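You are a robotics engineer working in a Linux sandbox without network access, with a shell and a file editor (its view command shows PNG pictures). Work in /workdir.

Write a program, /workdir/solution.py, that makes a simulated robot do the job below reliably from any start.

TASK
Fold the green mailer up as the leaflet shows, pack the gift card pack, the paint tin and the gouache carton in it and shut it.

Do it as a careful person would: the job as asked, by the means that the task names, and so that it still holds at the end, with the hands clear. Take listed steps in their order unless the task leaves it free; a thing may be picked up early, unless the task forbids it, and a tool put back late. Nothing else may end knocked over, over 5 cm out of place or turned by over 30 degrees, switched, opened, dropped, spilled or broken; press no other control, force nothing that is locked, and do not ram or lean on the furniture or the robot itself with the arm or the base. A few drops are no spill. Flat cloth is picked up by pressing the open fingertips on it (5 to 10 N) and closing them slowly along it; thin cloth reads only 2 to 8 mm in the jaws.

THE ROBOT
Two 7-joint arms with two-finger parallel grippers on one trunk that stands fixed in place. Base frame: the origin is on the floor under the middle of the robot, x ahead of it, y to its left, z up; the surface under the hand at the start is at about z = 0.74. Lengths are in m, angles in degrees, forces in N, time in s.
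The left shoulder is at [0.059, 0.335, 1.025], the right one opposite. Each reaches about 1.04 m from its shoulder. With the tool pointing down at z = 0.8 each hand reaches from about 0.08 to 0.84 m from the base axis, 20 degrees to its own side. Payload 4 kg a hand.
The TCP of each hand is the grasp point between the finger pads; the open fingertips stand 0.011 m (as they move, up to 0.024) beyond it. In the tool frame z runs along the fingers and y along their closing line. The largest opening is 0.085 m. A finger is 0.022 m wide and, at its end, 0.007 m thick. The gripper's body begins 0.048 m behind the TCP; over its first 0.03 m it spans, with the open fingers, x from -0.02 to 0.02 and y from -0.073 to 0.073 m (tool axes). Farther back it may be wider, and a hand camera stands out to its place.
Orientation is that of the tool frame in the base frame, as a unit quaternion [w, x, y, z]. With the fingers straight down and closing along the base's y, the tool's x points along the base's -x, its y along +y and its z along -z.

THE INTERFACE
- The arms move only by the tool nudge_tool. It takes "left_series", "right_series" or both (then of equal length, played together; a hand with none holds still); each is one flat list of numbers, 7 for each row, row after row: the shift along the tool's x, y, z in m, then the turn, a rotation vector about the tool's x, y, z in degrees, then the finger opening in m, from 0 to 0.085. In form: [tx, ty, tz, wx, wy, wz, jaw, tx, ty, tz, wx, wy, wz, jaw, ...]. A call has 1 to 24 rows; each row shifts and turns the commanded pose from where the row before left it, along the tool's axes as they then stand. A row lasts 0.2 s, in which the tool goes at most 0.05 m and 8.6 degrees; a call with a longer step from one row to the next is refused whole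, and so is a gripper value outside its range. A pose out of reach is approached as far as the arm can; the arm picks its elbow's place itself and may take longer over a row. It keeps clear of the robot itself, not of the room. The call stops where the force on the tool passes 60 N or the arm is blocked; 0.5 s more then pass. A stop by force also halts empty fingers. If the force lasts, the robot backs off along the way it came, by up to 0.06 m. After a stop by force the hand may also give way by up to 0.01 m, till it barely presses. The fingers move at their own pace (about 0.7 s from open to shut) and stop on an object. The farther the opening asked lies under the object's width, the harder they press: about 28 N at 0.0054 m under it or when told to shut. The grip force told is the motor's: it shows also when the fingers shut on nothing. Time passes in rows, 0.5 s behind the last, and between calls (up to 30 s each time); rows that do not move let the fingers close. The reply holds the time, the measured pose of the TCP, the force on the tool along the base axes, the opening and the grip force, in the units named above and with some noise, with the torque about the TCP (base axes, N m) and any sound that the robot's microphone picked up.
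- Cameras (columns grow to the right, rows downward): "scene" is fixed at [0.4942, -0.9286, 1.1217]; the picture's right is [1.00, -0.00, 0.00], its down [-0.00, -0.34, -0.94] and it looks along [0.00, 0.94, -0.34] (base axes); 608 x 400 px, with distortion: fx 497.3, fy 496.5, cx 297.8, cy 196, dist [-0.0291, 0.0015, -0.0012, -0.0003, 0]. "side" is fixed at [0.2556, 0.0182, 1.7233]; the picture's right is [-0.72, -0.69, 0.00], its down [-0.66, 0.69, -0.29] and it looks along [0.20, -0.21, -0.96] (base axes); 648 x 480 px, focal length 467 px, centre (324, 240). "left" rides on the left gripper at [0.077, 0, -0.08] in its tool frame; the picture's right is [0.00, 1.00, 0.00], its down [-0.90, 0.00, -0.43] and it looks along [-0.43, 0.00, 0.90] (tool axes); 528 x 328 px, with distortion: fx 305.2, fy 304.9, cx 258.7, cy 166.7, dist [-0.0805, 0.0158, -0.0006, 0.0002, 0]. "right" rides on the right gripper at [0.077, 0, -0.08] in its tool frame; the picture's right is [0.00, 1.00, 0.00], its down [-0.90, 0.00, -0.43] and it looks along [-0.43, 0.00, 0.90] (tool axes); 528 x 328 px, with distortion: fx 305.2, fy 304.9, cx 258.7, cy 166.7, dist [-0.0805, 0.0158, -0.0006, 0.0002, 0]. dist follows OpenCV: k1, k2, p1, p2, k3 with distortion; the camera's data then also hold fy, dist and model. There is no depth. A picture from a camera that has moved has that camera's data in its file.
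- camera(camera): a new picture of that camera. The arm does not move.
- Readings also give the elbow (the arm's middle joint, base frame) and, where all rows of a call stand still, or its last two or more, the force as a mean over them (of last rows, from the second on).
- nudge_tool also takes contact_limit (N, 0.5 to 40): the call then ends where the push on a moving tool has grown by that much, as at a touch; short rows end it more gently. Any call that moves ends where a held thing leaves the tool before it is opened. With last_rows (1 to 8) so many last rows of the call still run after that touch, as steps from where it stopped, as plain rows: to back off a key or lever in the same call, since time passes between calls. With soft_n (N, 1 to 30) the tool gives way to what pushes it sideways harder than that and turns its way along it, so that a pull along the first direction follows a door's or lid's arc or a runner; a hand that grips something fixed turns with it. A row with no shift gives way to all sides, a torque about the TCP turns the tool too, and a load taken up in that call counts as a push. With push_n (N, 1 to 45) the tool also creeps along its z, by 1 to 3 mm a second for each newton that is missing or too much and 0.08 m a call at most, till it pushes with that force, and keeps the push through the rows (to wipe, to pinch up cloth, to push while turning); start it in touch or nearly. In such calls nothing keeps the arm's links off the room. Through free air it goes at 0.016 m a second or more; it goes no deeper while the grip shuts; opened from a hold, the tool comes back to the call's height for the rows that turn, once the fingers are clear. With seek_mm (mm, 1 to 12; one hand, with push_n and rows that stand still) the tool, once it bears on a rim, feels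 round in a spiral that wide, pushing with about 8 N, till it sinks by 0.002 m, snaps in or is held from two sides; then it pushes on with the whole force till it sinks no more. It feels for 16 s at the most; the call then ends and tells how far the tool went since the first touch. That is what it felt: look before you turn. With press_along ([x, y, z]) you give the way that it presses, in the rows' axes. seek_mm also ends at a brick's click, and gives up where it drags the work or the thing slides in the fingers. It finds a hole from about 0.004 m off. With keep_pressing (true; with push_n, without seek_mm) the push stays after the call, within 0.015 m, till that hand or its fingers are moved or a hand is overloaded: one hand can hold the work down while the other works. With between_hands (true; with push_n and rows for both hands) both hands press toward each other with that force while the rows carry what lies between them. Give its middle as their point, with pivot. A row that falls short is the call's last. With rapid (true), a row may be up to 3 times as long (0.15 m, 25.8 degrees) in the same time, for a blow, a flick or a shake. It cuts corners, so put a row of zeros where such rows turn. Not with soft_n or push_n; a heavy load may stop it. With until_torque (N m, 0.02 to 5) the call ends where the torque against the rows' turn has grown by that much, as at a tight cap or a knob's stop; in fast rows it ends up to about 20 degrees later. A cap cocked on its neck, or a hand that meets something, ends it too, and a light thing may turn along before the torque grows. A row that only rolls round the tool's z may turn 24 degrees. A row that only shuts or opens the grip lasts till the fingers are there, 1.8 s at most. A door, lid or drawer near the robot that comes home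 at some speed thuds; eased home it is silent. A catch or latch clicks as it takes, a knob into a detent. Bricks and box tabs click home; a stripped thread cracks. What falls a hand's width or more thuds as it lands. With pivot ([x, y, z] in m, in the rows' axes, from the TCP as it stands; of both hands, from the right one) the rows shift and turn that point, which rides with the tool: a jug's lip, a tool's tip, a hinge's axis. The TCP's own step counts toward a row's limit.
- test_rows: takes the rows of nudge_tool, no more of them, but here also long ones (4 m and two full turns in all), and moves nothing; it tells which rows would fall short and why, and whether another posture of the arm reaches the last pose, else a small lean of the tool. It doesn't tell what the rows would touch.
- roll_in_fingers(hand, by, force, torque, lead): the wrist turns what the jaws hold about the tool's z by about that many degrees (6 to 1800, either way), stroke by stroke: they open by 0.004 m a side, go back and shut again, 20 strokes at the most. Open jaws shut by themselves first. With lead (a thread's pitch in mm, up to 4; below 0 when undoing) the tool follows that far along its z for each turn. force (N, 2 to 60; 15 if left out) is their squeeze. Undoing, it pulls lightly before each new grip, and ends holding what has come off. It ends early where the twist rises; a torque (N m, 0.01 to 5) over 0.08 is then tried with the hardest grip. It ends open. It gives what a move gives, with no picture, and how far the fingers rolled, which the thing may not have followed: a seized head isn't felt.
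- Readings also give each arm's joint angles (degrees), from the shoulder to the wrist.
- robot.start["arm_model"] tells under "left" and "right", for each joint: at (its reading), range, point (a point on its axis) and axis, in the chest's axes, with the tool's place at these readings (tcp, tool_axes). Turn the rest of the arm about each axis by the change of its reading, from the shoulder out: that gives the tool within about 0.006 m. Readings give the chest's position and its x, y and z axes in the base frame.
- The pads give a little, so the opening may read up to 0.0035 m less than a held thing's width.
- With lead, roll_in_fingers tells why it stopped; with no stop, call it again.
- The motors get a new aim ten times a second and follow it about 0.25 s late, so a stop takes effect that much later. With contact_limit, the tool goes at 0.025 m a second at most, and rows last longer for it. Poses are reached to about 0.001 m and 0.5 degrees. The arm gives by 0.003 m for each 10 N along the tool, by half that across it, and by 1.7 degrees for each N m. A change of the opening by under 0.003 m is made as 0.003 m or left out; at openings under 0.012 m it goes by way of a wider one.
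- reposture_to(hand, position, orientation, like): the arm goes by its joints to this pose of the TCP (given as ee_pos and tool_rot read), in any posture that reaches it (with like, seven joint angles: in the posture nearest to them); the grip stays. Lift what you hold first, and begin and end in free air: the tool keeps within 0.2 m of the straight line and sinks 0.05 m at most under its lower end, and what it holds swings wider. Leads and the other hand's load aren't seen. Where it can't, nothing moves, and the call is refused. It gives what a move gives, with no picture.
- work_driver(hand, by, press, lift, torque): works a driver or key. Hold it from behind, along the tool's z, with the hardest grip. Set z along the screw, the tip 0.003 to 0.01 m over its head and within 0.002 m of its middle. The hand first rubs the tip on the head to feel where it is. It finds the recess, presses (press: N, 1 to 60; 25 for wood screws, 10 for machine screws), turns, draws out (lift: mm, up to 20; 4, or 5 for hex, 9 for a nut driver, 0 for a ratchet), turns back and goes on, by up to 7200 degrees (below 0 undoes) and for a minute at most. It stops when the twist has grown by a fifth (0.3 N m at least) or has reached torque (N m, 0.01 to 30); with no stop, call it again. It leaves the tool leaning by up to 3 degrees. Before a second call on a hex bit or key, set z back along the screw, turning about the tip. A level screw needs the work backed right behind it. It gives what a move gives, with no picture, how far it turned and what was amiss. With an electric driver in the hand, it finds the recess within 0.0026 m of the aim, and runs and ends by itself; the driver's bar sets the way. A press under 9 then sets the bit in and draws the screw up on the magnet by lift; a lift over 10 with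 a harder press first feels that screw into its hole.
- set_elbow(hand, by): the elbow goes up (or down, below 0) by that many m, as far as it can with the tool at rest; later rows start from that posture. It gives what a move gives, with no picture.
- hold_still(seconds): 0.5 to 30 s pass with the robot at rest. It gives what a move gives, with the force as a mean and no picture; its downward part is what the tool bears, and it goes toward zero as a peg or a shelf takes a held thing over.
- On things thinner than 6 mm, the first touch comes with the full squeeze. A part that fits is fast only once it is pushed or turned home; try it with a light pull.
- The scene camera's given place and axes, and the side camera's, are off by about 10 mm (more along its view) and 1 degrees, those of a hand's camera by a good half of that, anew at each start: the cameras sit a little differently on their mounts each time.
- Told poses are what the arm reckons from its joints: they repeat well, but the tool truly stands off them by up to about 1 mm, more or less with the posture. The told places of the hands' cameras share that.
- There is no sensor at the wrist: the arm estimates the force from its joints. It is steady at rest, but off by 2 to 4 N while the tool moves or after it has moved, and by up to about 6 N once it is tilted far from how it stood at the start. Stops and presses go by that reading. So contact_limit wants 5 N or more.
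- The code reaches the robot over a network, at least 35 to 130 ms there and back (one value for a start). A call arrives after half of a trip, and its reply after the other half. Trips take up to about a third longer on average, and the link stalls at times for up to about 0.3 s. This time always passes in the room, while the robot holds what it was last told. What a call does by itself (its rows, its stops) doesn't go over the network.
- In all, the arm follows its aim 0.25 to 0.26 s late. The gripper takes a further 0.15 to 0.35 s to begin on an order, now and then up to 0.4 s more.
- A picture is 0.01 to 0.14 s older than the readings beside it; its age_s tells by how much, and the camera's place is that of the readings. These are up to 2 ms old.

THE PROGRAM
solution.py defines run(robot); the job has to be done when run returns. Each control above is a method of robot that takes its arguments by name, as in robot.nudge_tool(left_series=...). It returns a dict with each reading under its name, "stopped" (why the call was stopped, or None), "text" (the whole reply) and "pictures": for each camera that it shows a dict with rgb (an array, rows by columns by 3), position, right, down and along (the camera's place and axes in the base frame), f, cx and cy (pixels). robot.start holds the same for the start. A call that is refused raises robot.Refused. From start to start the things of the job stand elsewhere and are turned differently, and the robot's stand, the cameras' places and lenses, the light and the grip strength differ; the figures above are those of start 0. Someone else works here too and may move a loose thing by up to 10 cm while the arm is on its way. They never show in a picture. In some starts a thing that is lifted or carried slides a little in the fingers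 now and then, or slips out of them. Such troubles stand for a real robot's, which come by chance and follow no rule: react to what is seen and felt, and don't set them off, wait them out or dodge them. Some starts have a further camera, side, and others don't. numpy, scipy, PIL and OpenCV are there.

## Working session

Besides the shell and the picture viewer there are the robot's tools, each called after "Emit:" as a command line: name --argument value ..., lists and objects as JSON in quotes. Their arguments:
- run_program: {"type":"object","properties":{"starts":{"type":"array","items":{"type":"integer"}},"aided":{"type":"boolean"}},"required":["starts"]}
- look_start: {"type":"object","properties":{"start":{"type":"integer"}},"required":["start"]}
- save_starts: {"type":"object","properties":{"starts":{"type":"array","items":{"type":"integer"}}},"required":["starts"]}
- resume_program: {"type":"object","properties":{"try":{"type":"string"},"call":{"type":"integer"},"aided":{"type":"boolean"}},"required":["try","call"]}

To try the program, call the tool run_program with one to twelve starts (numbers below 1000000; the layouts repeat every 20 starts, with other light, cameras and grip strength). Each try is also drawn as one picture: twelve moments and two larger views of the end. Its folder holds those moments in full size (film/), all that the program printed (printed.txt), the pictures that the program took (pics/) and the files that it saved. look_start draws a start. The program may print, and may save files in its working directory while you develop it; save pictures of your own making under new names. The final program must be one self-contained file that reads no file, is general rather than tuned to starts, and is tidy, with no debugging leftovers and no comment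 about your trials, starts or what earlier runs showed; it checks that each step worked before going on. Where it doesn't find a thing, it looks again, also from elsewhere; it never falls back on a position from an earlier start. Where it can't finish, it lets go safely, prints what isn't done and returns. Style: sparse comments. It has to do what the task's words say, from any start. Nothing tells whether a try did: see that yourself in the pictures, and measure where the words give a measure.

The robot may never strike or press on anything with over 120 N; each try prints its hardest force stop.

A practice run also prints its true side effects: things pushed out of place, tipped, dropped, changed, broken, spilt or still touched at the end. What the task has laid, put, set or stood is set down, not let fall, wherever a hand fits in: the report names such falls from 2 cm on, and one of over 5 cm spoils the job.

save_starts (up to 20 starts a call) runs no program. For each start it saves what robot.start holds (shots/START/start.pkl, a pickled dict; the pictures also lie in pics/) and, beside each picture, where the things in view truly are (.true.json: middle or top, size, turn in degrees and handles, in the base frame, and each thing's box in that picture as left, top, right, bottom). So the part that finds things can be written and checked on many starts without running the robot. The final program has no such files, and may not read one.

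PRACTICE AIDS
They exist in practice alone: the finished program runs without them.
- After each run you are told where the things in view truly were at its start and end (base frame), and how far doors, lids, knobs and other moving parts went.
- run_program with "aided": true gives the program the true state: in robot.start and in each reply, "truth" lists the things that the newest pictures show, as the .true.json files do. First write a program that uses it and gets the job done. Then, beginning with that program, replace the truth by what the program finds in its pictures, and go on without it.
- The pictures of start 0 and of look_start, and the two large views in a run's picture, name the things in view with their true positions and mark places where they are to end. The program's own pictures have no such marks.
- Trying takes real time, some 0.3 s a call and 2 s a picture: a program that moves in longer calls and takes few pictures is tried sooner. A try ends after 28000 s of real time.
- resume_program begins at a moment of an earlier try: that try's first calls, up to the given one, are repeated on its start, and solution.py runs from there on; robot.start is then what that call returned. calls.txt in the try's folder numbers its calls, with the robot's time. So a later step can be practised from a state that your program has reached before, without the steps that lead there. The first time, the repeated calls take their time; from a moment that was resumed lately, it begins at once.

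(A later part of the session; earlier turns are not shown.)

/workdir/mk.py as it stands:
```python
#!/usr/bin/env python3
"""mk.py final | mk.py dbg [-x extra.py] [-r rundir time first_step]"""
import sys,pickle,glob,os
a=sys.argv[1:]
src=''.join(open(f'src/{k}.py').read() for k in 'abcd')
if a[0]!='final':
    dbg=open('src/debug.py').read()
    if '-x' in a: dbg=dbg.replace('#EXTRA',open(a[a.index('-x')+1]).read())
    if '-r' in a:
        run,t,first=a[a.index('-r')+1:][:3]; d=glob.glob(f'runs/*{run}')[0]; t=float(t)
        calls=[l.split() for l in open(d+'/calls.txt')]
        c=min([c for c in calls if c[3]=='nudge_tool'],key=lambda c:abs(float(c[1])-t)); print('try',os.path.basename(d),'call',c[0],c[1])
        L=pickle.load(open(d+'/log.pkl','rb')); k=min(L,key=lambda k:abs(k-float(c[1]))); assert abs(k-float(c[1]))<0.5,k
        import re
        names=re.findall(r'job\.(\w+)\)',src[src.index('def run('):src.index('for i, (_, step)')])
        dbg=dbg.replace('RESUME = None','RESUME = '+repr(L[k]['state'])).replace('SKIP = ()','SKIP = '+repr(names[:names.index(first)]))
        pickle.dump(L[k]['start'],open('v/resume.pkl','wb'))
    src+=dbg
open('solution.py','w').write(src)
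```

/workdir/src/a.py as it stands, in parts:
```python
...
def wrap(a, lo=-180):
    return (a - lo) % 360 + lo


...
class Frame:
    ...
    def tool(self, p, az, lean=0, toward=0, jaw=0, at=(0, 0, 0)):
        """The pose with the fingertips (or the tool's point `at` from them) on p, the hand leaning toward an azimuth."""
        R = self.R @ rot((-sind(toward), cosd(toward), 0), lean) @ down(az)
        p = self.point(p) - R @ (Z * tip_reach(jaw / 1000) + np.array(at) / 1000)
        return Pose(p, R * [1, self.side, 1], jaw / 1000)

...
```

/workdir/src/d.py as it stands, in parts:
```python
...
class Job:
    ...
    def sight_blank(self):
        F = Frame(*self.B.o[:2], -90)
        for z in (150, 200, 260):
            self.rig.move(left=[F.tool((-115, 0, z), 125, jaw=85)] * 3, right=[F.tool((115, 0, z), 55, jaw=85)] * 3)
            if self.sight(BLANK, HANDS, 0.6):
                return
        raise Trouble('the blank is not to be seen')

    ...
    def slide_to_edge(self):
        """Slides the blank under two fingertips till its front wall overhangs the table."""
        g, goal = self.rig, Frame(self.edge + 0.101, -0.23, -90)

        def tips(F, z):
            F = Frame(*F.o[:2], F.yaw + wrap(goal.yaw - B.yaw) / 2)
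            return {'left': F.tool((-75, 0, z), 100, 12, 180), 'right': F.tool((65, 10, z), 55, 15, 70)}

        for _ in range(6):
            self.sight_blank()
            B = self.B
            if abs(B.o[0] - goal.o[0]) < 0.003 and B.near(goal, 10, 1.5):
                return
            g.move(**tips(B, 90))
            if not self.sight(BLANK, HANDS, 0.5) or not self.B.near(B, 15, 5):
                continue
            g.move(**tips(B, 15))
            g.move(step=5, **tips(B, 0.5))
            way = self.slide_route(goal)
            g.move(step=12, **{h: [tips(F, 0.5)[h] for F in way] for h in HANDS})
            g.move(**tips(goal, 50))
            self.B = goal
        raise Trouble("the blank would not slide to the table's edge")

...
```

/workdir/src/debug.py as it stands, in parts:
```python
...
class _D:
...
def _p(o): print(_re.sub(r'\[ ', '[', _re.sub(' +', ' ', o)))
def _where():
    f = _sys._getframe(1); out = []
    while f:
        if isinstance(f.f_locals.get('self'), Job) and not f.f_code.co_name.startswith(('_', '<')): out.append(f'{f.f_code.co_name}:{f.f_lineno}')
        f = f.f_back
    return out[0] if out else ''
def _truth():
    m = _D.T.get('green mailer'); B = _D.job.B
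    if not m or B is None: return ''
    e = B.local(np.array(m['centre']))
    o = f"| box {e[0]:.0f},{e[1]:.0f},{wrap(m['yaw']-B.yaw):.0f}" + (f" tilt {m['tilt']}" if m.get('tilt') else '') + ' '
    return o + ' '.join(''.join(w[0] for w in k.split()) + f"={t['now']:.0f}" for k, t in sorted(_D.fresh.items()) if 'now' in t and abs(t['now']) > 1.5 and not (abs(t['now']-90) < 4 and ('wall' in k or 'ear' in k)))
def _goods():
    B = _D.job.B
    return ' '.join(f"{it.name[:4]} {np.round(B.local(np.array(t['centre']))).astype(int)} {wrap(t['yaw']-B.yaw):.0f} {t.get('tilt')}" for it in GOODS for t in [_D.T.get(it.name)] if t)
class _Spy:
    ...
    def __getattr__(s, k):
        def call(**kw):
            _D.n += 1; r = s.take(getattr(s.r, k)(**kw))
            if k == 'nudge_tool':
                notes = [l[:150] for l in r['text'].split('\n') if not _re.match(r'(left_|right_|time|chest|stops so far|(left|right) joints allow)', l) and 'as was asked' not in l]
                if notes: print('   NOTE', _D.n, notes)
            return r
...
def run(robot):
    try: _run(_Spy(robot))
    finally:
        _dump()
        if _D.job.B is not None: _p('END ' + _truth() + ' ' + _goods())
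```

```bash
cd /workdir; cat src/b.py; ls runs | tail -5; head -40 runs/046_start14/printed.txt
```

```text
# ---------------------------------------------------------------- seeing

GREEN = 0.3


class Shot:
    """A hand camera's picture. `mount` corrects that camera's place (mm) and axes (degrees)."""

    def __init__(self, picture, mount):
        self.data, self.mount = picture, mount
        self.rgb = np.asarray(picture['rgb'], np.float32)
        r, g, b = np.moveaxis(cv2.GaussianBlur(self.rgb, (0, 0), 0.7), 2, 0)
        self.excess = g - (r + b) / 2
        self.green = np.log((g + 6) ** 2 / ((r + 6) * (b + 6))) * (g > r)

    def pixel(self, P, mount=None):
        c, m = self.data, self.mount if mount is None else mount
        R = np.array([c['right'], c['down'], c['along']], float)
        d = (P - np.array(c['position']) - m[:3] @ R / 1000) @ (fromvec(m[3:]) @ R).T
        depth = np.maximum(d[..., 2], 1e-3)
        x, y = d[..., 0] / depth, d[..., 1] / depth
        r2 = np.minimum(x * x + y * y, 2)
        k1, k2, p1, p2, k3 = c.get('dist', [0] * 5)
        k = 1 + r2 * (k1 + r2 * (k2 + r2 * k3))
        return np.stack([c['f'] * (x * k + 2 * p1 * x * y + p2 * (r2 + 2 * x * x)) + c['cx'],
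                         c.get('fy', c['f']) * (y * k + 2 * p2 * x * y + p1 * (r2 + 2 * y * y)) + c['cy']], -1)

    def inside(self, q, margin=1):
        return ((q >= margin) & (q < np.array(self.green.shape[::-1]) - margin)).all(-1)

    def plan(self, xs, ys, z=TABLE):
        """The picture as a map of the level z, rows along x and columns along y, and where it is valid."""
        q = self.pixel(np.stack(np.broadcast_arrays(xs[:, None], ys, z), -1)).astype(np.float32)
        return cv2.remap(self.rgb, q[..., 0], q[..., 1], cv2.INTER_LINEAR), self.inside(q)


def sample(image, q):
    return map_coordinates(image, [q[..., 1], q[..., 0]], order=1, mode='nearest')


def outline(shot, B, model):
    """Model points that lie on its outline in this picture, their pixels and the outward normals there."""
    cover, pts, ways = np.zeros(shot.green.shape, np.float32), [], []
    for panel in model:
        border = []
        for a, b in zip(panel, np.roll(panel, -1, 0)):
            run = list(np.linspace(a, b, 2 + int(np.linalg.norm(b - a) / 6))[:-1])
            border += run
            pts += run[1:]
            ways += [unit(b - a)] * (len(run) - 1)
        q = np.clip(shot.pixel(B.point(border)), -3000, 3000)
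        cv2.fillPoly(cover, [np.int32(q * 8)], 1, shift=3)
    pts = np.array(pts)
    q = shot.pixel(B.point(pts))
    t = shot.pixel(B.point(pts + ways)) - q
    n = t[:, ::-1] * [1, -1] / (np.linalg.norm(t, axis=1)[:, None] + 1e-9)
    ahead, behind = [sum(sample(cover, q + n * d) > 0.2 for d in ds) for ds in ((2.2, 4), (-2.2, -4))]
    ok = shot.inside(q, 5) & (np.abs(ahead - behind) == 2)
    return pts[ok], q[ok], (n * np.sign(behind - ahead)[:, None])[ok]


def edges(shot, B, model, reach):
    """Where the green ends within `reach` pixels of the outline, and the number of places looked at."""
    pts, q, n = outline(shot, B, model)
    t, k = np.arange(-reach - 3, reach + 3.1, 0.5), np.arange(len(q))
    line = q[:, None] + n[:, None] * t[:, None]
    g = sample(shot.green, line)
    before, after = g[:, :-12], g[:, 12:]
    fall = (g[:, 4:-8] - g[:, 8:-4]) * (before > np.maximum(after + 0.25, GREEN)) * (after < GREEN)
    i = np.argmax(fall * (1 - 0.3 * np.abs(t[6:-6]) / reach), 1)
    window = sample(shot.excess, line)[k[:, None], i[:, None] + np.arange(13)]
    high, low = window[:, :2].mean(1, keepdims=True), window[:, -2:].mean(1, keepdims=True)
    q = q + n * (t[i] - 0.25 + np.clip((window - low) / np.maximum(high - low, 1), 0, 1).sum(1) / 2)[:, None]
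    ok = (fall[k, i] > 0.08) & shot.inside(q, 4)
    return pts[ok], q[ok], n[ok], len(k)


def fit(shots, B, model, mounts=()):
    """Refines B, and the camera mounts given, till the outline lies on the edges seen; also the share that does."""
    prior = np.r_[0.01, 0.01, 0.01, 1, np.tile([0.025] * 3 + [1.6] * 3, len(mounts))]

    def shifted(x):
        return Frame(B.o[0] + x[0] / 1000, B.o[1] + x[1] / 1000, B.yaw + x[2])

    def gaps(x):
        change = {id(m): x[4 + 6 * i:10 + 6 * i] for i, m in enumerate(mounts)}
        return x[3] + np.concatenate([
            ((s.pixel(shifted(x).point(pts), s.mount + change.get(id(s.mount), 0)) - q) * n).sum(1)
            for s, (pts, q, n, _) in zip(shots, seen)])

    for reach in (18, 12, 7, 4, 4):
        seen = [edges(s, B, model, reach) for s in shots]
        x = np.zeros(len(prior))
        r = gaps(x)
        if len(r) < 15:
            return B, 0
        J = np.array([(gaps(d * 0.01) - r) / 0.01 for d in np.eye(len(x))]).T
        for _ in range(8):
            w = 1 / (1 + ((r + J @ x) * 5 / reach) ** 2)
            x = -np.linalg.solve(J.T @ (J * w[:, None]) + np.diag(prior),
                                 J.T @ (w * r) + prior * np.r_[np.zeros(4), np.ravel(mounts)])
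        r, B = gaps(x), shifted(x)
        for i, m in enumerate(mounts):
            m += x[4 + 6 * i:10 + 6 * i]
    return B, (np.abs(r) < 1.8).sum() / sum(looked for *_, looked in seen)


def search(shots, B, model, span, turn):
    """The frame within span (mm) and turn (degrees) of B at which the model lies most on green."""
    dots = []
    for panel in model:
        middle = panel.mean(0)
        axes = np.linalg.svd(panel - middle)[2][:2]
        flat, k = np.float32((panel - middle) @ axes.T), np.arange(-300., 300, 20)
        dots += [middle + [a, b] @ axes for a in k for b in k if cv2.pointPolygonTest(flat, (a, b), False) > 0]
    k = np.linspace(-span, span, 27) / 1000
    shifts, yaws = np.stack(np.meshgrid(k, k, 0), -1).reshape(-1, 1, 3), B.yaw + np.arange(-turn, turn + 1, 4)
    score = np.zeros((len(yaws), len(shifts)))
    for s in shots:
        gain = cv2.GaussianBlur(np.float32(s.green > GREEN), (0, 0), 3) - 0.4
        for row, yaw in zip(score, yaws):
            q = s.pixel(Frame(*B.o[:2], yaw).point(dots) + shifts)
            ok = s.inside(q)
            q = (q * ok[..., None]).astype(int)
            row += (gain[q[..., 1], q[..., 0]] * ok).sum(1)
    i, j = np.unravel_index(score.argmax(), score.shape)
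    return Frame(*(B.o + shifts[j, 0])[:2], wrap(yaws[i]))


def table_edge(shots):
    """x of the table's near edge: the farthest of the long lines that run across in front of the robot."""
    xs, ys, steps = np.arange(0.12, 0.42, 0.001), np.arange(-0.5, 0.4, 0.004), []
    for s in shots:
        im, ok = s.plan(xs, ys)
        im = np.log(cv2.blur(im, (5, 1)) + 10)
        steps.append(np.where(ok[4:] & ok[:-4], np.linalg.norm(im[4:] - im[:-4], axis=2), np.nan))
    line = np.array([np.nanmedian(row) if np.isfinite(row).sum() > 100 else 0 for row in np.hstack(steps)])
    strong = np.flatnonzero(line > 0.12)
    if not len(strong):
        return None
    near = slice(max(strong[-1] - 8, 0), strong[-1] + 3)
    return np.average(xs[2:-2][near], weights=line[near] ** 2)


def gap_to_blank(B, points):
    shape = np.float32(BLANK[0][:, :2])
    return np.array([-cv2.pointPolygonTest(shape, (u, v), True) for u, v, _ in B.local(points)])


def clutter(shots, B, edge):
    """Points of the table at which the views agree that something stands beside the blank."""
    xs, ys = np.arange(edge + 0.02, 0.9, 0.003), np.arange(-0.62, 0.3, 0.003)
    busy, seen = np.zeros((2, len(xs), len(ys)))
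    for s in shots:
        im, ok = s.plan(xs, ys)
        grey = cv2.GaussianBlur(im.mean(2), (0, 0), 0.7)
        ok = cv2.erode(np.uint8(ok & (grey > 60)), np.ones((5, 5))) > 0
        contrast = cv2.morphologyEx(np.log(grey + 10), cv2.MORPH_GRADIENT, np.ones((3, 3)))
        busy += ok & (cv2.dilate(contrast, np.ones((3, 3))) > 0.09)
        seen += ok
    solid = cv2.erode(np.uint8((seen >= 2) & (busy > 0.7 * seen)), np.ones((4, 4)))
    i, j = 3 * np.array(np.nonzero(solid[::3, ::3]))
    points = np.c_[xs[i], ys[j], np.full(len(i), TABLE)]
    return points[gap_to_blank(B, points) > 14]


# Sizes in mm; `patch` is the part that has the telling colour (brightness, red/green, green/blue as logarithms).
Item = namedtuple('Item', 'name length width tall azimuth patch colour')
GOODS = (
    Item('paint tin', 72, 50, 17, -90, (72, 50), lambda g, rg, gb: (g < -0.28) & (g > -1.5) & (gb < -0.04) & (rg < 0.1)),
    Item('gift card pack', 85, 54, 16, 0, (24, 54), lambda g, rg, gb: (gb > 0.12) & (rg > 0.5 * gb) & (g > -0.6)),
    Item('gouache carton', 92, 26, 19, 0, (92, 26), lambda g, rg, gb: (gb > 0.22) & (rg < 0.45 * gb) & (rg > -0.1)))


def find_item(shot, item, around, span, floor):
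    """The frame (u along its length) of the item standing at height `floor`, and how well it matches."""
    cell = 1.5
    xs, ys = [c + np.arange(-span - 60, span + 60, cell) / 1000 for c in around[:2]]
    im, ok = shot.plan(xs, ys, TABLE + (floor + 0.6 * item.tall) / 1000)
    plain = shot.rgb[(shot.green < GREEN / 2) & (shot.rgb.min(2) >= 0.7 * shot.rgb.max(2))]
    white = np.percentile(plain, 85, axis=0) + 1
    r, g, b = np.moveaxis(np.log(cv2.GaussianBlur(im, (0, 0), 0.8) / white + 0.03), 2, 0)
    mask = np.uint8(item.colour(g, r - g, g - b) & ok)
    for contour in cv2.findContours(mask, cv2.RETR_EXTERNAL, cv2.CHAIN_APPROX_SIMPLE)[0]:
        if cv2.contourArea(contour) * cell ** 2 < 1.6 * item.patch[0] * item.patch[1]:
            cv2.fillPoly(mask, [contour], 1)
    k, best = np.arange(-42, 43) * cell, (0, *around[:2], -90)
    for yaw in range(-180, 0, 2):
        beyond = np.maximum(np.abs(k[:, None] * cosd(yaw) + k * sind(yaw)) - item.patch[0] / 2,
                            np.abs(k * cosd(yaw) - k[:, None] * sind(yaw)) - item.patch[1] / 2)
        core, whole = [np.clip((m - beyond) / cell + 0.5, 0, 1) for m in (0, 9)]
        kernel = core / core.sum() - (whole - core) / (whole - core).sum()
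        score = cv2.filter2D(np.float32(mask), -1, kernel)
        i, j = np.unravel_index(score.argmax(), score.shape)
        best = max(best, (score[i, j], xs[i], ys[j], yaw))
    return Frame(*best[1:]), best[0]


045_start18
045_start19
046_start11
046_start14
046_start9
[3] t=5.7 survey:500 | l [420 50 349] w=85.0 | r [440 -260 348] w=85.0 
[7] t=14.3 survey:500 | l [420 50 349] w=85.0 | r [420 -330 348] w=85.0 
[11] t=20.6 survey:500 | l [420 201 349] w=85.0 | r [420 -40 349] w=85.0 
 FIT survey:506 share 0.95 shift [-4.3 -3.5] -0.2 truth-fit [-0.1 0.7] 0.2 [[-4.5, 5.7, 0.1, -0.2, -0.5, -0.5], [2.2, -1.3, 11.1, 0.1, -0.4, 0.8]]
[14] t=30.6 sight_blank:526 | l [-38 -110 150] w=85.0 | r [39 108 150] w=85.0 | box -0,1,0 
 FIT sight:516 share 0.87 shift [0.5 -0.2] 0.1 truth-fit [-0.6 0.8] 0.1
[17] t=33.4 slide_to_edge:559 | l [-61 -44 90] w=0.0 | r [48 45 90] w=0.0 | box -1,1,0 
 FIT sight:516 share 0.78 shift [-0.2 -0.8] 0.1 truth-fit [-0.5 1.7] 0.0
[20] t=34.7 slide_to_edge:562 | l [-60 -44 16] w=0.0 | r [47 45 15] w=0.0 | box -0,2,0 
[21] t=35.9 slide_to_edge:563 | l [-60 -43 3] e=[1 -1 3] w=0.0 | r [47 46 5] e=[0 0 4] F=[1 -1 12] w=0.0 | box -0,2,0 
[23] t=42.2 slide_to_edge:565 | l [97 -60 3] e=[0 -1 3] w=0.0 | r [51 75 5] e=[0 1 4] F=[2 3 11] w=0.0 | box 13,9,13 
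[24] t=43.1 slide_to_edge:566 | l [98 -60 51] w=0.0 | r [51 74 50] w=0.0 | box 13,7,13 
[25] t=45.1 sight_blank:526 | l [-116 0 150] w=85.0 | r [114 0 150] w=84.8 | box -28,58,-57 
 FIT sight:516 share 0.07 shift [5.2 6.4] -8.7 truth-fit [-40.7 46.4] -48.3
 FIT sight:518 share 0.88 shift [-9.8 19.5] -8.3 truth-fit [-0.4 1.5] -0.7
[28] t=48.7 slide_to_edge:559 | l [-66 -36 91] w=0.0 | r [53 39 90] w=0.0 | box -0,2,-1 
 FIT sight:516 share 0.82 shift [-0.4 -0.4] -0.0 truth-fit [-0.1 1.9] -0.7
[31] t=49.9 slide_to_edge:562 | l [-65 -35 15] w=0.0 | r [53 39 15] w=0.0 | box -0,2,-1 
[32] t=51.2 slide_to_edge:563 | l [-65 -36 3] e=[1 -1 3] w=0.0 | r [53 40 5] e=[0 0 5] F=[4 -1 9] w=0.0 | box -0,2,-1 
[33] t=56.1 slide_to_edge:565 | l [56 -83 3] e=[-1 -1 3] F=[-5 0 1] w=0.0 | r [61 60 5] e=[1 1 4] F=[5 0 12] w=0.0 | box 11,3,9 
[34] t=57.1 slide_to_edge:566 | l [56 -83 51] w=0.0 | r [61 58 50] w=0.0 | box 11,3,9 
[35] t=58.8 sight_blank:526 | l [-116 0 151] w=85.0 | r [115 0 150] w=85.0 | box -21,49,-47 
 FIT sight:516 share 0.06 shift [22.8 2.1] -6.8 truth-fit [-49.1 41.9] -40.2
 FIT sight:518 share 0.88 shift [-9.9 5.4] -2.0 truth-fit [-0.8 1.9] -1.0
[38] t=62.0 slide_to_edge:559 | l [-69 -30 91] w=0.0 | r [56 35 89] w=0.0 | box -1,2,-1 
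 FIT sight:516 share 0.78 shift [-0.4 -0.4] -0.1 truth-fit [-0.4 2.3] -0.9
[41] t=63.4 slide_to_edge:562 | l [-69 -30 16] w=0.0 | r [57 35 14] w=0.0 | box -0,2,-1 
[42] t=64.6 slide_to_edge:563 | l [-69 -30 3] e=[0 -1 3] F=[0 -5 3] w=0.0 | r [56 36 5] e=[0 0 4] F=[0 -2 11] w=0.0 | box -0,2,-1 
[43] t=68.7 slide_to_edge:565 | l [22 -87 3] e=[-1 0 3] w=0.0 | r [64 48 5] e=[1 1 4] F=[4 0 10] w=0.0 | box 7,0,7 
[44] t=69.8 slide_to_edge:566 | l [23 -88 51] w=0.0 | r [64 47 50] w=0.0 | box 7,0,7 
[45] t=71.7 sight_blank:526 | l [-116 0 151] w=84.8 | r [115 -1 150] w=85.0 | box -17,42,-39 
 FIT sight:516 share 0.02 shift [-1.3 0.9] 3.8 truth-fit [-12.9 42.6] -42.8
 FIT sight:518 share 0.87 shift [-7. 11.4] -2.6 truth-fit [-0.6 1.4] -0.4
[48] t=74.9 slide_to_edge:559 | l [-72 -25 90] w=0.0 | r [59 31 90] w=0.0 | box -1,1,-0 
 FIT sight:516 share 0.81 shift [0. -0.2] -0.1 truth-fit [-0.6 1.6] -0.3
[51] t=76.3 slide_to_edge:562 | l [-72 -26 16] w=0.0 | r [58 31 14] w=0.0 | box -1,2,-0 
[52] t=77.5 slide_to_edge:563 | l [-71 -26 3] e=[0 -1 3] w=0.0 | r [58 32 5] e=[0 1 4] F=[3 -2 10] w=0.0 | box -1,2,-0 
[53] t=81.1 slide_to_edge:565 | l [-1 -84 3] e=[-1 0 3] w=0.0 | r [66 40 5] e=[1 0 4] F=[4 0 12] w=0.0 | box 6,0,5 
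[54] t=82.1 slide_to_edge:566 | l [0 -86 51] w=0.0 | r [65 39 49] w=0.0 | box 5,-0,5 
[55] t=83.9 sight_blank:526 | l [-115 0 151] w=85.0 | r [116 0 149] w=85.0 | box -14,37,-34 
```

```bash
cd /workdir; python3 - <<'E'
import re
s=open('src/d.py').read()
old=s[s.index("        def tips(F, z):"):s.index("        for _ in range(6):\n            self.sight_blank()")]
new='''        def tips(F, z):
            half = wrap(goal.yaw - B.yaw) / 2
            v = np.clip(2 * half, -40, 40)
            return {'left': F.tool((-120, -v, z), 100 + half, 8, 180 + half),
                    'right': F.tool((120, v, z), 80 + half, 8, half)}

'''
s=s.replace(old,new).replace("tips(B, 0.5))","tips(B, -2))").replace("tips(F, 0.5)[h]","tips(F, -2)[h]")
open('src/d.py','w').write(s)
s=open('src/debug.py').read()
s=s.replace("def _p(o): print(_re.sub(r'\\[ ', '[', _re.sub(' +', ' ', o)))","""def _p(o, loud=False):
    o = _re.sub(r'\\[ ', '[', _re.sub(' +', ' ', o))
    if _D.dry or loud: print(o)
    if not _D.dry:
        with open('trace.txt', 'a') as f: f.write(o + '\\n')""")
s=s.replace("if notes: print('   NOTE', _D.n, notes)","if notes: _p(f'   NOTE {_D.n} {notes}')")
s=s.replace("_p('END ' + _truth() + ' ' + _goods())","_p('END ' + _truth() + ' ' + _goods(), True)")
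open('src/debug.py','w').write(s)
E
./mk.py dbg; time python3 dev/dry2.py 0 1 2 3 4 5 6 7 8 9 10 11 12 13 14 15 16 17 18 19 2>&1 | grep -i "slide\|start\|Error" | head -40
```

```text
DRY 10 slide_to_edge 567 g.move(step=12, **{h: [tips(F, -2)[h] for F in way] for h in {'right q6 low': 11.858}
DRY 11 slide_to_edge 567 g.move(step=12, **{h: [tips(F, -2)[h] for F in way] for h in {'right q6 low': 8.708, 'right near': 0.256}
DRY 10 slide_to_edge 567 g.move(step=12, **{h: [tips(F, -2)[h] for F in way] for h in {'right q6 low': 11.965}
DRY 10 slide_to_edge 567 g.move(step=12, **{h: [tips(F, -2)[h] for F in way] for h in {'right q6 low': 8.044, 'right near': 0.21}
DRY 11 slide_to_edge 568 g.move(**tips(goal, 50)) {'right near': 0.217, 'right q6 low': 9.228}
DRY 10 slide_to_edge 567 g.move(step=12, **{h: [tips(F, -2)[h] for F in way] for h in {'right q6 low': 9.352, 'right near': 0.248}
DRY 11 slide_to_edge 568 g.move(**tips(goal, 50)) {'right near': 0.253}
DRY 8 slide_to_edge 564 g.move(**tips(B, 15)) {'right q6 low': 7.64}
DRY 9 slide_to_edge 565 g.move(step=5, **tips(B, -2)) {'right q6 low': 5.905}
DRY 10 slide_to_edge 567 g.move(step=12, **{h: [tips(F, -2)[h] for F in way] for h in {'right q6 low': 5.905}
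DRY 9 slide_to_edge 565 g.move(step=5, **tips(B, -2)) {'right q6 low': 9.362}
DRY 10 slide_to_edge 567 g.move(step=12, **{h: [tips(F, -2)[h] for F in way] for h in {'right q6 low': 9.362}
DRY 10 slide_to_edge 567 g.move(step=12, **{h: [tips(F, -2)[h] for F in way] for h in {'right q6 low': 11.22}
DRY 11 slide_to_edge 567 g.move(step=12, **{h: [tips(F, -2)[h] for F in way] for h in {'right q6 low': 10.593}
DRY 10 slide_to_edge 567 g.move(step=12, **{h: [tips(F, -2)[h] for F in way] for h in {'right q6 low': 11.053}
DRY 10 slide_to_edge 567 g.move(step=12, **{h: [tips(F, -2)[h] for F in way] for h in {'right q6 low': 11.838}
real	1m51.287s
user	1m50.614s
sys	0m0.157s
```

```bash
cd /workdir; python3 - <<'E'
s=open('src/d.py').read()
s=s.replace("F.tool((-120, -v, z), 100 + half, 8, 180 + half)","F.tool((-120, -v, z), 110 + half, 15, 110 + half)").replace("F.tool((120, v, z), 80 + half, 8, half)","F.tool((120, v, z), 70 + half, 15, 70 + half)")
s=s.replace("tips(B, -2))","tips(B, 0))").replace("tips(F, -2)[h]","tips(F, 0)[h]")
open('src/d.py','w').write(s)
E
cat dev/dry2.py | head -70
```

```text
"""dry run of the whole program on layouts, with the seeing replaced by the truth"""
import sys,pickle,json,glob,io,contextlib,numpy as np,inspect
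sys.path.insert(0,'dev'); import dry
src=''.join(open(f'src/{k}.py').read() for k in 'abcd'); dry.SRC=src.split('\n')
OB=pickle.load(open('v/ob.pkl','rb')); CAL=pickle.load(open('v/cal.pkl','rb'))
for i in map(int,sys.argv[1:]):
    ns={}; exec(src,ns); J=ns['Job']; Frame=ns['Frame']
    st=pickle.load(open(f'shots/{i}/start.pkl','rb')); T={}
    for p in glob.glob(f'shots/{i}/pics/*.true.json'):
        for t in json.load(open(p))['things']: T[t['name']]=t
    edge,P=OB[i]; dry.CL=P[::4]; dry.GOODS=[np.array(T[k]['centre']) for k in ('paint tin','gift card pack','gouache carton')]
    ns['search']=lambda *a:Frame(*CAL[i][1]); ns['fit']=lambda s,B,*a:(B,1); ns['table_edge']=lambda s:edge; ns['clutter']=lambda *a:P[::9]
    ns['find_item']=lambda s,it,*a:(Frame(*T[it.name]['centre'][:2],T[it.name]['yaw']),1)
    ns['Rig'].look=lambda s,*h:[None]*len(h); J.holds=J.grips=lambda *a,**k:True
    f=dry.Fake(st); out=f.out
    f.out=lambda:{**out(),'text':'click click'}
    print('== layout',i,round(edge,3),file=sys.stderr)
    ns['run'](f); print(f.n,'calls',round(f.r['time']),'s',file=sys.stderr)
```

```bash
cd /workdir; sed -i "s/    f=dry.Fake(st); out=f.out/    import os\n    for k in os.environ.get('SKIP','').split(): setattr(J,k,lambda s:None)\n    f=dry.Fake(st); out=f.out/" dev/dry2.py; export SKIP="raise_back right_side left_side lid_parts pack_all shut"; (python3 dev/dry2.py 0 1 2 3 4 5 6 7 8 9 > /tmp/a.txt 2>&1 & python3 dev/dry2.py 10 11 12 13 14 15 16 17 18 19 > /tmp/b.txt 2>&1; wait); cat /tmp/a.txt /tmp/b.txt | grep -v "survey\|calls\|folded" | cut -c1-170; ./mk.py dbg
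```

```text
== layout 0 0.265
== layout 1 0.264
== layout 2 0.214
== layout 3 0.264
== layout 4 0.265
== layout 5 0.316
DRY 7 slide_to_edge 561 g.move(**tips(B, 90)) {'left far': 0.743, 'left q6': 111.312}
DRY 8 slide_to_edge 564 g.move(**tips(B, 15)) {'left far': 0.737, 'left q6': 108.453}
DRY 9 slide_to_edge 565 g.move(step=5, **tips(B, 0)) {'left far': 0.733}
DRY 10 slide_to_edge 567 g.move(step=12, **{h: [tips(F, 0)[h] for F in way] for h in  {'left far': 0.732}
== layout 6 0.265
== layout 7 0.215
== layout 8 0.315
== layout 9 0.216
== layout 10 0.266
== layout 11 0.214
== layout 12 0.215
== layout 13 0.215
== layout 14 0.313
DRY 7 slide_to_edge 561 g.move(**tips(B, 90)) {'left far': 0.778, 'left q6': 112.257}
DRY 8 slide_to_edge 564 g.move(**tips(B, 15)) {'left far': 0.772, 'left q6': 109.513}
DRY 9 slide_to_edge 565 g.move(step=5, **tips(B, 0)) {'left far': 0.769}
DRY 10 slide_to_edge 567 g.move(step=12, **{h: [tips(F, 0)[h] for F in way] for h in  {'left far': 0.768}
== layout 15 0.267
== layout 16 0.265
== layout 17 0.265
== layout 18 0.265
== layout 19 0.266
```

```bash
cd /workdir; python3 - <<'E'
s=open('src/d.py').read()
s=s.replace("F.tool((-120, -v, z), 110 + half, 15, 110 + half)","F.tool((-120, -v, z - 2), 100 + half, 14, 185 + half)")
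open('src/d.py','w').write(s)
E
export SKIP="raise_back right_side left_side lid_parts pack_all shut"; (python3 dev/dry2.py 0 1 2 3 4 5 6 7 8 9 > /tmp/a.txt 2>&1 & python3 dev/dry2.py 10 11 12 13 14 15 16 17 18 19 > /tmp/b.txt 2>&1; wait); cat /tmp/a.txt /tmp/b.txt | grep -v "survey\|calls\|folded\|==" | cut -c1-170; ./mk.py dbg
```

```text
DRY 9 slide_to_edge 565 g.move(step=5, **tips(B, 0)) {'left q6 low': 9.812}
DRY 10 slide_to_edge 567 g.move(step=12, **{h: [tips(F, 0)[h] for F in way] for h in  {'left q6 low': 9.812}
```

Emit:
run_program --starts '[9,14,11,3]' --aided true

```text
start 9: the program ran to its end; ended at 202 s after 111 calls; force stops 0; side effects: none; picture: runs/047_start9/film.png
truly, at the start (base frame, m): green mailer middle [0.4, -0.213, 0.741], turned -118.0 degrees; gift card pack middle [0.437, 0.161, 0.752], turned -78.0 degrees; green mailer inside top [0.404, -0.215, 0.743], turned -118.0 degrees; paint tin middle [0.35, 0.14, 0.752], turned -73.0 degrees; gouache carton middle [0.518, 0.181, 0.753], turned -74.0 degrees; goods tray middle [0.433, 0.16, 0.745], turned -76.0 degrees; green mailer left inner wall middle [0.489, -0.047, 0.741], turned to 0.0 degrees (shut 90.0, open 0.0); green mailer left wall top middle [0.473, -0.077, 0.741], turned to 0.0 degrees (shut 90.0, open 0.0); green mailer left outer wall middle [0.457, -0.108, 0.741], turned to -0.0 degrees (shut 90.0, open 0.0); green mailer back wall middle [0.476, -0.254, 0.741], turned to -0.0 degrees (shut 90.0, open 0.0); green mailer left front ear middle [0.377, -0.078, 0.741], turned to -0.0 degrees (shut 90.0, open 0.0); green mailer front wall middle [0.325, -0.173, 0.741], turned to 0.0 degrees (shut 90.0, open 0.0); green mailer left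 back ear middle [0.526, -0.157, 0.741], turned to 0.0 degrees (shut 90.0, open 0.0); green mailer right outer wall middle [0.344, -0.319, 0.741], turned to -0.0 degrees (shut 90.0, open 0.0); green mailer right back ear middle [0.424, -0.349, 0.741], turned to 0.0 degrees (shut 90.0, open 0.0); green mailer right front ear middle [0.275, -0.27, 0.741], turned to -0.0 degrees (shut 90.0, open 0.0)
truly, at the end (base frame, m): green mailer middle [0.435, -0.222, 0.741], turned -96.0 degrees; gift card pack middle [0.437, 0.161, 0.752], turned -78.0 degrees; green mailer inside top [0.439, -0.222, 0.743], turned -96.0 degrees; paint tin middle [0.35, 0.14, 0.752], turned -73.0 degrees; gouache carton middle [0.518, 0.181, 0.753], turned -74.0 degrees; green mailer right inner wall middle [0.423, -0.323, 0.809], turned to 48.1 degrees (shut 90.0, open 0.0); green mailer front wall middle [0.366, -0.214, 0.769], turned to 61.0 degrees (shut 90.0, open 0.0); green mailer left front ear middle [0.378, -0.106, 0.768], turned to 0.0 degrees (shut 90.0, open 0.0); green mailer right lid wing middle [0.517, -0.332, 0.846], turned to 1.4 degrees (shut 90.0, open 0.0); green mailer right wall top middle [0.42, -0.351, 0.791], turned to 56.3 degrees (shut 90.0, open 0.0); green mailer right front ear middle [0.378, -0.301, 0.779], turned to 91.0 degrees (shut 90.0, open 0.0); green mailer lid middle [0.529, -0.232, 0.845], turned to -30.2 degrees (shut 90.0, open 0.0); green mailer right outer wall middle [0.423, -0.331, 0.765], turned to 47.2 degrees (shut 90.0, open 0.0); green mailer left outer wall middle [0.448, -0.102, 0.742], turned to 0.2 degrees (shut 90.0, open 0.0); green mailer tuck flap middle [0.578, -0.237, 0.909], turned to -0.4 degrees (shut 90.0, open 0.0); green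 mailer right back ear middle [0.497, -0.331, 0.769], turned to -43.3 degrees (shut 90.0, open 0.0)
truly, parts that move: green mailer left inner wall turns from 90 (shut) to 0 (open) degrees: 0 at the start, 0 to 0.1 on the way, 0.1 at the end; green mailer left wall top turns from 90 (shut) to 0 (open) degrees: 0 at the start, 0 to 2.2 on the way, 1.2 at the end; green mailer left outer wall turns from 90 (shut) to 0 (open) degrees: -0 at the start, -0 to 2.8 on the way, 0.2 at the end; green mailer back wall turns from 90 (shut) to 0 (open) degrees: -0 at the start, -0 to 161.5 on the way, 82.3 at the end; green mailer left front ear turns from 90 (shut) to 0 (open) degrees: -0 at the start, -0 to -0 on the way, 0 at the end; green mailer front wall turns from 90 (shut) to 0 (open) degrees: 0 at the start, 0 to 105 on the way, 61 at the end; green mailer left back ear turns from 90 (shut) to 0 (open) degrees: 0 at the start, -75.1 to 0.2 on the way, -41.1 at the end; green mailer right outer wall turns from 90 (shut) to 0 (open) degrees: -0 at the start, -0 to 89.1 on the way, 47.2 at the end
Stopped, as a side wall's tabs did not click home. Not done: roll the right side; roll the left side; fold the lid's wings and flap; pack the goods; shut the lid
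END | box 2,15,-6 fw=61 l=-30 rbe=-43 riw=48 row=47 rwt=56 pain [-360 -70 12] 17 0 gift [-381 17 12] 12 0 goua [-401 98 13] 16 0

start 14: the program ran to its end; ended at 212 s after 123 calls; force stops 0; side effects: none; picture: runs/047_start14/film.png
truly, at the start (base frame, m): green mailer middle [0.484, -0.192, 0.741], turned -160.0 degrees; gift card pack middle [0.507, 0.187, 0.752], turned -87.0 degrees; green mailer inside top [0.485, -0.195, 0.743], turned -160.0 degrees; paint tin middle [0.417, 0.179, 0.752], turned -82.0 degrees; gouache carton middle [0.589, 0.195, 0.753], turned -83.0 degrees; green mailer front wall middle [0.455, -0.111, 0.741], turned to 0.0 degrees (shut 90.0, open 0.0); goods tray middle [0.502, 0.187, 0.745], turned -85.0 degrees; green mailer right front ear middle [0.353, -0.149, 0.741], turned to -0.0 degrees (shut 90.0, open 0.0); green mailer right outer wall middle [0.371, -0.232, 0.741], turned to -0.0 degrees (shut 90.0, open 0.0); green mailer right wall top middle [0.338, -0.244, 0.741], turned to -0.0 degrees (shut 90.0, open 0.0); green mailer left front ear middle [0.558, -0.076, 0.741], turned to -0.0 degrees (shut 90.0, open 0.0); green mailer back wall middle [0.513, -0.272, 0.741], turned to -0.0 degrees (shut 90.0, open 0.0); green mailer left outer wall middle [0.597, -0.151, 0.741], turned to -0.0 degrees (shut 90.0, open 0.0); green mailer right back ear middle [0.41, -0.307, 0.741], turned to 0.0 degrees (shut 90.0, open 0.0); green mailer right inner wall middle [0.306, -0.255, 0.741], turned to -0.0 degrees (shut 90.0, open 0.0); green mailer left wall top middle [0.63, -0.139, 0.741], turned to 0.0 degrees (shut 90.0, open 0.0)
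truly, at the end (base frame, m): green mailer middle [0.447, -0.198, 0.741], turned -98.0 degrees; gift card pack middle [0.507, 0.187, 0.752], turned -87.0 degrees; green mailer inside top [0.451, -0.199, 0.743], turned -98.0 degrees; paint tin middle [0.417, 0.179, 0.752], turned -82.0 degrees; gouache carton middle [0.589, 0.195, 0.753], turned -83.0 degrees; green mailer right inner wall middle [0.431, -0.314, 0.812], turned to 42.8 degrees (shut 90.0, open 0.0); green mailer right lid wing middle [0.514, -0.308, 0.85], turned to 1.2 degrees (shut 90.0, open 0.0); green mailer front wall middle [0.378, -0.189, 0.769], turned to 61.2 degrees (shut 90.0, open 0.0); green mailer right wall top middle [0.428, -0.334, 0.785], turned to 47.3 degrees (shut 90.0, open 0.0); green mailer left front ear middle [0.393, -0.081, 0.768], turned to -0.0 degrees (shut 90.0, open 0.0); green mailer right front ear middle [0.388, -0.277, 0.779], turned to 88.3 degrees (shut 90.0, open 0.0); green mailer lid middle [0.528, -0.209, 0.849], turned to -30.7 degrees (shut 90.0, open 0.0); green mailer right outer wall middle [0.432, -0.31, 0.762], turned to 39.7 degrees (shut 90.0, open 0.0); green mailer right back ear middle [0.502, -0.31, 0.772], turned to -40.9 degrees (shut 90.0, open 0.0); green mailer tuck flap middle [0.569, -0.215, 0.918], turned to -0.7 degrees (shut 90.0, open 0.0); green mailer back wall middle [0.5, -0.205, 0.773], turned to 89.6 degrees (shut 90.0, open 0.0)
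truly, parts that move: green mailer front wall turns from 90 (shut) to 0 (open) degrees: 0 at the start, 0 to 105.3 on the way, 61.2 at the end; green mailer right front ear turns from 90 (shut) to 0 (open) degrees: -0 at the start, -0 to 158.1 on the way, 88.3 at the end; green mailer right outer wall turns from 90 (shut) to 0 (open) degrees: -0 at the start, -0 to 89.1 on the way, 39.7 at the end; green mailer right wall top turns from 90 (shut) to 0 (open) degrees: -0 at the start, -0 to 98.3 on the way, 47.3 at the end; green mailer left front ear turns from 90 (shut) to 0 (open) degrees: -0 at the start, -0 to -0 on the way, -0 at the end; green mailer back wall turns from 90 (shut) to 0 (open) degrees: -0 at the start, -0 to 162 on the way, 89.6 at the end; green mailer left outer wall turns from 90 (shut) to 0 (open) degrees: -0 at the start, -0 to 2.8 on the way, 0.4 at the end; green mailer right back ear turns from 90 (shut) to 0 (open) degrees: 0 at the start, -85.6 to 0.1 on the way, -40.9 at the end
Stopped, as a side wall's tabs did not click home. Not done: roll the right side; roll the left side; fold the lid's wings and flap; pack the goods; shut the lid
END | box -22,27,-8 fw=61 l=-31 rbe=-41 riw=43 row=40 rwt=47 pain [-399 -3 12] 8 0 gift [-407 87 12] 3 0 goua [-415 169 13] 7 0

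start 11: the program ran to its end; ended at 221 s after 113 calls; force stops 0; side effects: none; picture: runs/047_start11/film.png
truly, at the start (base frame, m): green mailer middle [0.379, -0.17, 0.741], turned -45.0 degrees; gift card pack middle [0.42, 0.194, 0.752], turned -101.0 degrees; green mailer inside top [0.382, -0.167, 0.743], turned -45.0 degrees; paint tin middle [0.331, 0.208, 0.752], turned -96.0 degrees; gouache carton middle [0.502, 0.182, 0.753], turned -97.0 degrees; goods tray middle [0.415, 0.195, 0.745], turned -99.0 degrees; green mailer back wall middle [0.44, -0.109, 0.741], turned to -0.0 degrees (shut 90.0, open 0.0); green mailer right back ear middle [0.516, -0.187, 0.741], turned to 0.0 degrees (shut 90.0, open 0.0); green mailer lid middle [0.499, -0.05, 0.741], turned to -0.0 degrees (shut 90.0, open 0.0); green mailer right outer wall middle [0.465, -0.255, 0.741], turned to -0.0 degrees (shut 90.0, open 0.0); green mailer left back ear middle [0.361, -0.034, 0.741], turned to 0.0 degrees (shut 90.0, open 0.0); green mailer right lid wing middle [0.57, -0.12, 0.741], turned to 0.0 degrees (shut 90.0, open 0.0); green mailer left outer wall middle [0.294, -0.086, 0.741], turned to -0.0 degrees (shut 90.0, open 0.0); green mailer left lid wing middle [0.428, 0.021, 0.741], turned to 0.0 degrees (shut 90.0, open 0.0); green mailer right wall top middle [0.489, -0.279, 0.741], turned to 0.0 degrees (shut 90.0, open 0.0); green mailer front wall middle [0.319, -0.231, 0.741], turned to 0.0 degrees (shut 90.0, open 0.0)
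truly, at the end (base frame, m): green mailer middle [0.433, -0.222, 0.741], turned -94.0 degrees; gift card pack middle [0.42, 0.194, 0.752], turned -101.0 degrees; green mailer inside top [0.437, -0.222, 0.743], turned -94.0 degrees; paint tin middle [0.331, 0.208, 0.752], turned -96.0 degrees; gouache carton middle [0.502, 0.182, 0.753], turned -97.0 degrees; green mailer right inner wall middle [0.426, -0.318, 0.807], turned to 54.7 degrees (shut 90.0, open 0.0); green mailer right lid wing middle [0.513, -0.328, 0.848], turned to 0.4 degrees (shut 90.0, open 0.0); green mailer left front ear middle [0.372, -0.109, 0.768], turned to 0.1 degrees (shut 90.0, open 0.0); green mailer front wall middle [0.364, -0.217, 0.769], turned to 61.1 degrees (shut 90.0, open 0.0); green mailer right wall top middle [0.424, -0.348, 0.794], turned to 54.6 degrees (shut 90.0, open 0.0); green mailer lid middle [0.52, -0.228, 0.848], turned to -30.2 degrees (shut 90.0, open 0.0); green mailer right front ear middle [0.379, -0.304, 0.779], turned to 87.7 degrees (shut 90.0, open 0.0); green mailer right back ear middle [0.459, -0.31, 0.773], turned to 88.2 degrees (shut 90.0, open 0.0); green mailer right outer wall middle [0.425, -0.33, 0.766], turned to 51.5 degrees (shut 90.0, open 0.0); green mailer tuck flap middle [0.565, -0.231, 0.914], turned to -0.4 degrees (shut 90.0, open 0.0); green mailer left lid wing middle [0.527, -0.128, 0.848], turned to 0.1 degrees (shut 90.0, open 0.0)
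truly, parts that move: green mailer back wall turns from 90 (shut) to 0 (open) degrees: -0 at the start, -0 to 161.7 on the way, 86.3 at the end; green mailer right back ear turns from 90 (shut) to 0 (open) degrees: 0 at the start, -76 to 157 on the way, 88.2 at the end; green mailer lid turns from 90 (shut) to 0 (open) degrees: -0 at the start, -59.5 to 11 on the way, -30.2 at the end; green mailer right outer wall turns from 90 (shut) to 0 (open) degrees: -0 at the start, -0 to 90.4 on the way, 51.5 at the end; green mailer left back ear turns from 90 (shut) to 0 (open) degrees: 0 at the start, -76 to 0.1 on the way, -41.6 at the end; green mailer right lid wing turns from 90 (shut) to 0 (open) degrees: 0 at the start, 0 to 0.4 on the way, 0.4 at the end; green mailer left outer wall turns from 90 (shut) to 0 (open) degrees: -0 at the start, -0 to 2.8 on the way, 0.2 at the end; green mailer left lid wing turns from 90 (shut) to 0 (open) degrees: 0 at the start, 0 to 0.1 on the way, 0.1 at the end
Stopped, as a side wall's tabs did not click home. Not done: roll the right side; roll the left side; fold the lid's wings and flap; pack the goods; shut the lid
END | box 2,13,-4 fw=61 l=-30 riw=55 row=52 rwt=55 pain [-428 -89 12] -6 0 gift [-414 0 12] -11 0 goua [-402 82 13] -7 0

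start 3: the program ran to its end; ended at 190 s after 101 calls; force stops 0; side effects: none; picture: runs/047_start3/film.png
truly, at the start (base frame, m): green mailer middle [0.411, -0.177, 0.741], turned -102.0 degrees; gift card pack middle [0.469, 0.169, 0.752], turned -89.0 degrees; green mailer inside top [0.415, -0.178, 0.743], turned -102.0 degrees; paint tin middle [0.379, 0.165, 0.752], turned -84.0 degrees; gouache carton middle [0.552, 0.173, 0.753], turned -85.0 degrees; goods tray middle [0.464, 0.169, 0.745], turned -87.0 degrees; green mailer back wall middle [0.494, -0.195, 0.741], turned to -0.0 degrees (shut 90.0, open 0.0); green mailer left inner wall middle [0.45, 0.008, 0.741], turned to 0.0 degrees (shut 90.0, open 0.0); green mailer left outer wall middle [0.436, -0.06, 0.741], turned to -0.0 degrees (shut 90.0, open 0.0); green mailer left back ear middle [0.516, -0.089, 0.741], turned to 0.0 degrees (shut 90.0, open 0.0); green mailer front wall middle [0.327, -0.159, 0.741], turned to 0.0 degrees (shut 90.0, open 0.0); green mailer left wall top middle [0.443, -0.026, 0.741], turned to 0.0 degrees (shut 90.0, open 0.0); green mailer left front ear middle [0.351, -0.053, 0.741], turned to -0.0 degrees (shut 90.0, open 0.0); green mailer right outer wall middle [0.385, -0.295, 0.741], turned to -0.0 degrees (shut 90.0, open 0.0); green mailer right back ear middle [0.47, -0.301, 0.741], turned to 0.0 degrees (shut 90.0, open 0.0); green mailer lid middle [0.576, -0.213, 0.741], turned to -0.0 degrees (shut 90.0, open 0.0)
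truly, at the end (base frame, m): green mailer middle [0.433, -0.221, 0.741], turned -94.0 degrees; gift card pack middle [0.469, 0.169, 0.752], turned -89.0 degrees; green mailer inside top [0.437, -0.221, 0.743], turned -94.0 degrees; paint tin middle [0.379, 0.165, 0.752], turned -84.0 degrees; gouache carton middle [0.552, 0.173, 0.753], turned -85.0 degrees; green mailer right inner wall middle [0.427, -0.318, 0.808], turned to 56.9 degrees (shut 90.0, open 0.0); green mailer right lid wing middle [0.514, -0.327, 0.848], turned to 0.6 degrees (shut 90.0, open 0.0); green mailer left front ear middle [0.372, -0.108, 0.768], turned to 0.1 degrees (shut 90.0, open 0.0); green mailer front wall middle [0.364, -0.217, 0.769], turned to 60.8 degrees (shut 90.0, open 0.0); green mailer right wall top middle [0.425, -0.348, 0.794], turned to 52.0 degrees (shut 90.0, open 0.0); green mailer lid middle [0.521, -0.227, 0.848], turned to -29.8 degrees (shut 90.0, open 0.0); green mailer right front ear middle [0.379, -0.304, 0.779], turned to 85.7 degrees (shut 90.0, open 0.0); green mailer right back ear middle [0.46, -0.31, 0.773], turned to 86.4 degrees (shut 90.0, open 0.0); green mailer right outer wall middle [0.426, -0.329, 0.766], turned to 51.6 degrees (shut 90.0, open 0.0); green mailer tuck flap middle [0.566, -0.23, 0.914], turned to -0.7 degrees (shut 90.0, open 0.0); green mailer left lid wing middle [0.527, -0.127, 0.848], turned to 0.2 degrees (shut 90.0, open 0.0)
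truly, parts that move: green mailer back wall turns from 90 (shut) to 0 (open) degrees: -0 at the start, -0 to 161.4 on the way, 85.9 at the end; green mailer left inner wall turns from 90 (shut) to 0 (open) degrees: 0 at the start, 0 to 0.7 on the way, 0.7 at the end; green mailer left outer wall turns from 90 (shut) to 0 (open) degrees: -0 at the start, -0 to 2.8 on the way, 0.1 at the end; green mailer left back ear turns from 90 (shut) to 0 (open) degrees: 0 at the start, -74.7 to 0.3 on the way, -40.6 at the end; green mailer front wall turns from 90 (shut) to 0 (open) degrees: 0 at the start, 0 to 104.4 on the way, 60.8 at the end; green mailer left wall top turns from 90 (shut) to 0 (open) degrees: 0 at the start, 0 to 2.6 on the way, 1.2 at the end; green mailer left front ear turns from 90 (shut) to 0 (open) degrees: -0 at the start, -0 to 0.1 on the way, 0.1 at the end; green mailer right outer wall turns from 90 (shut) to 0 (open) degrees: -0 at the start, -0 to 90.4 on the way, 51.6 at the end
Stopped, as a side wall's tabs did not click home. Not done: roll the right side; roll the left side; fold the lid's wings and flap; pack the goods; shut the lid
END | box 1,13,-4 fw=61 l=-30 rfe=86 riw=57 row=52 rwt=52 pain [-385 -41 12] 6 0 gift [-389 49 12] 1 0 goua [-393 132 13] 5 0
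```

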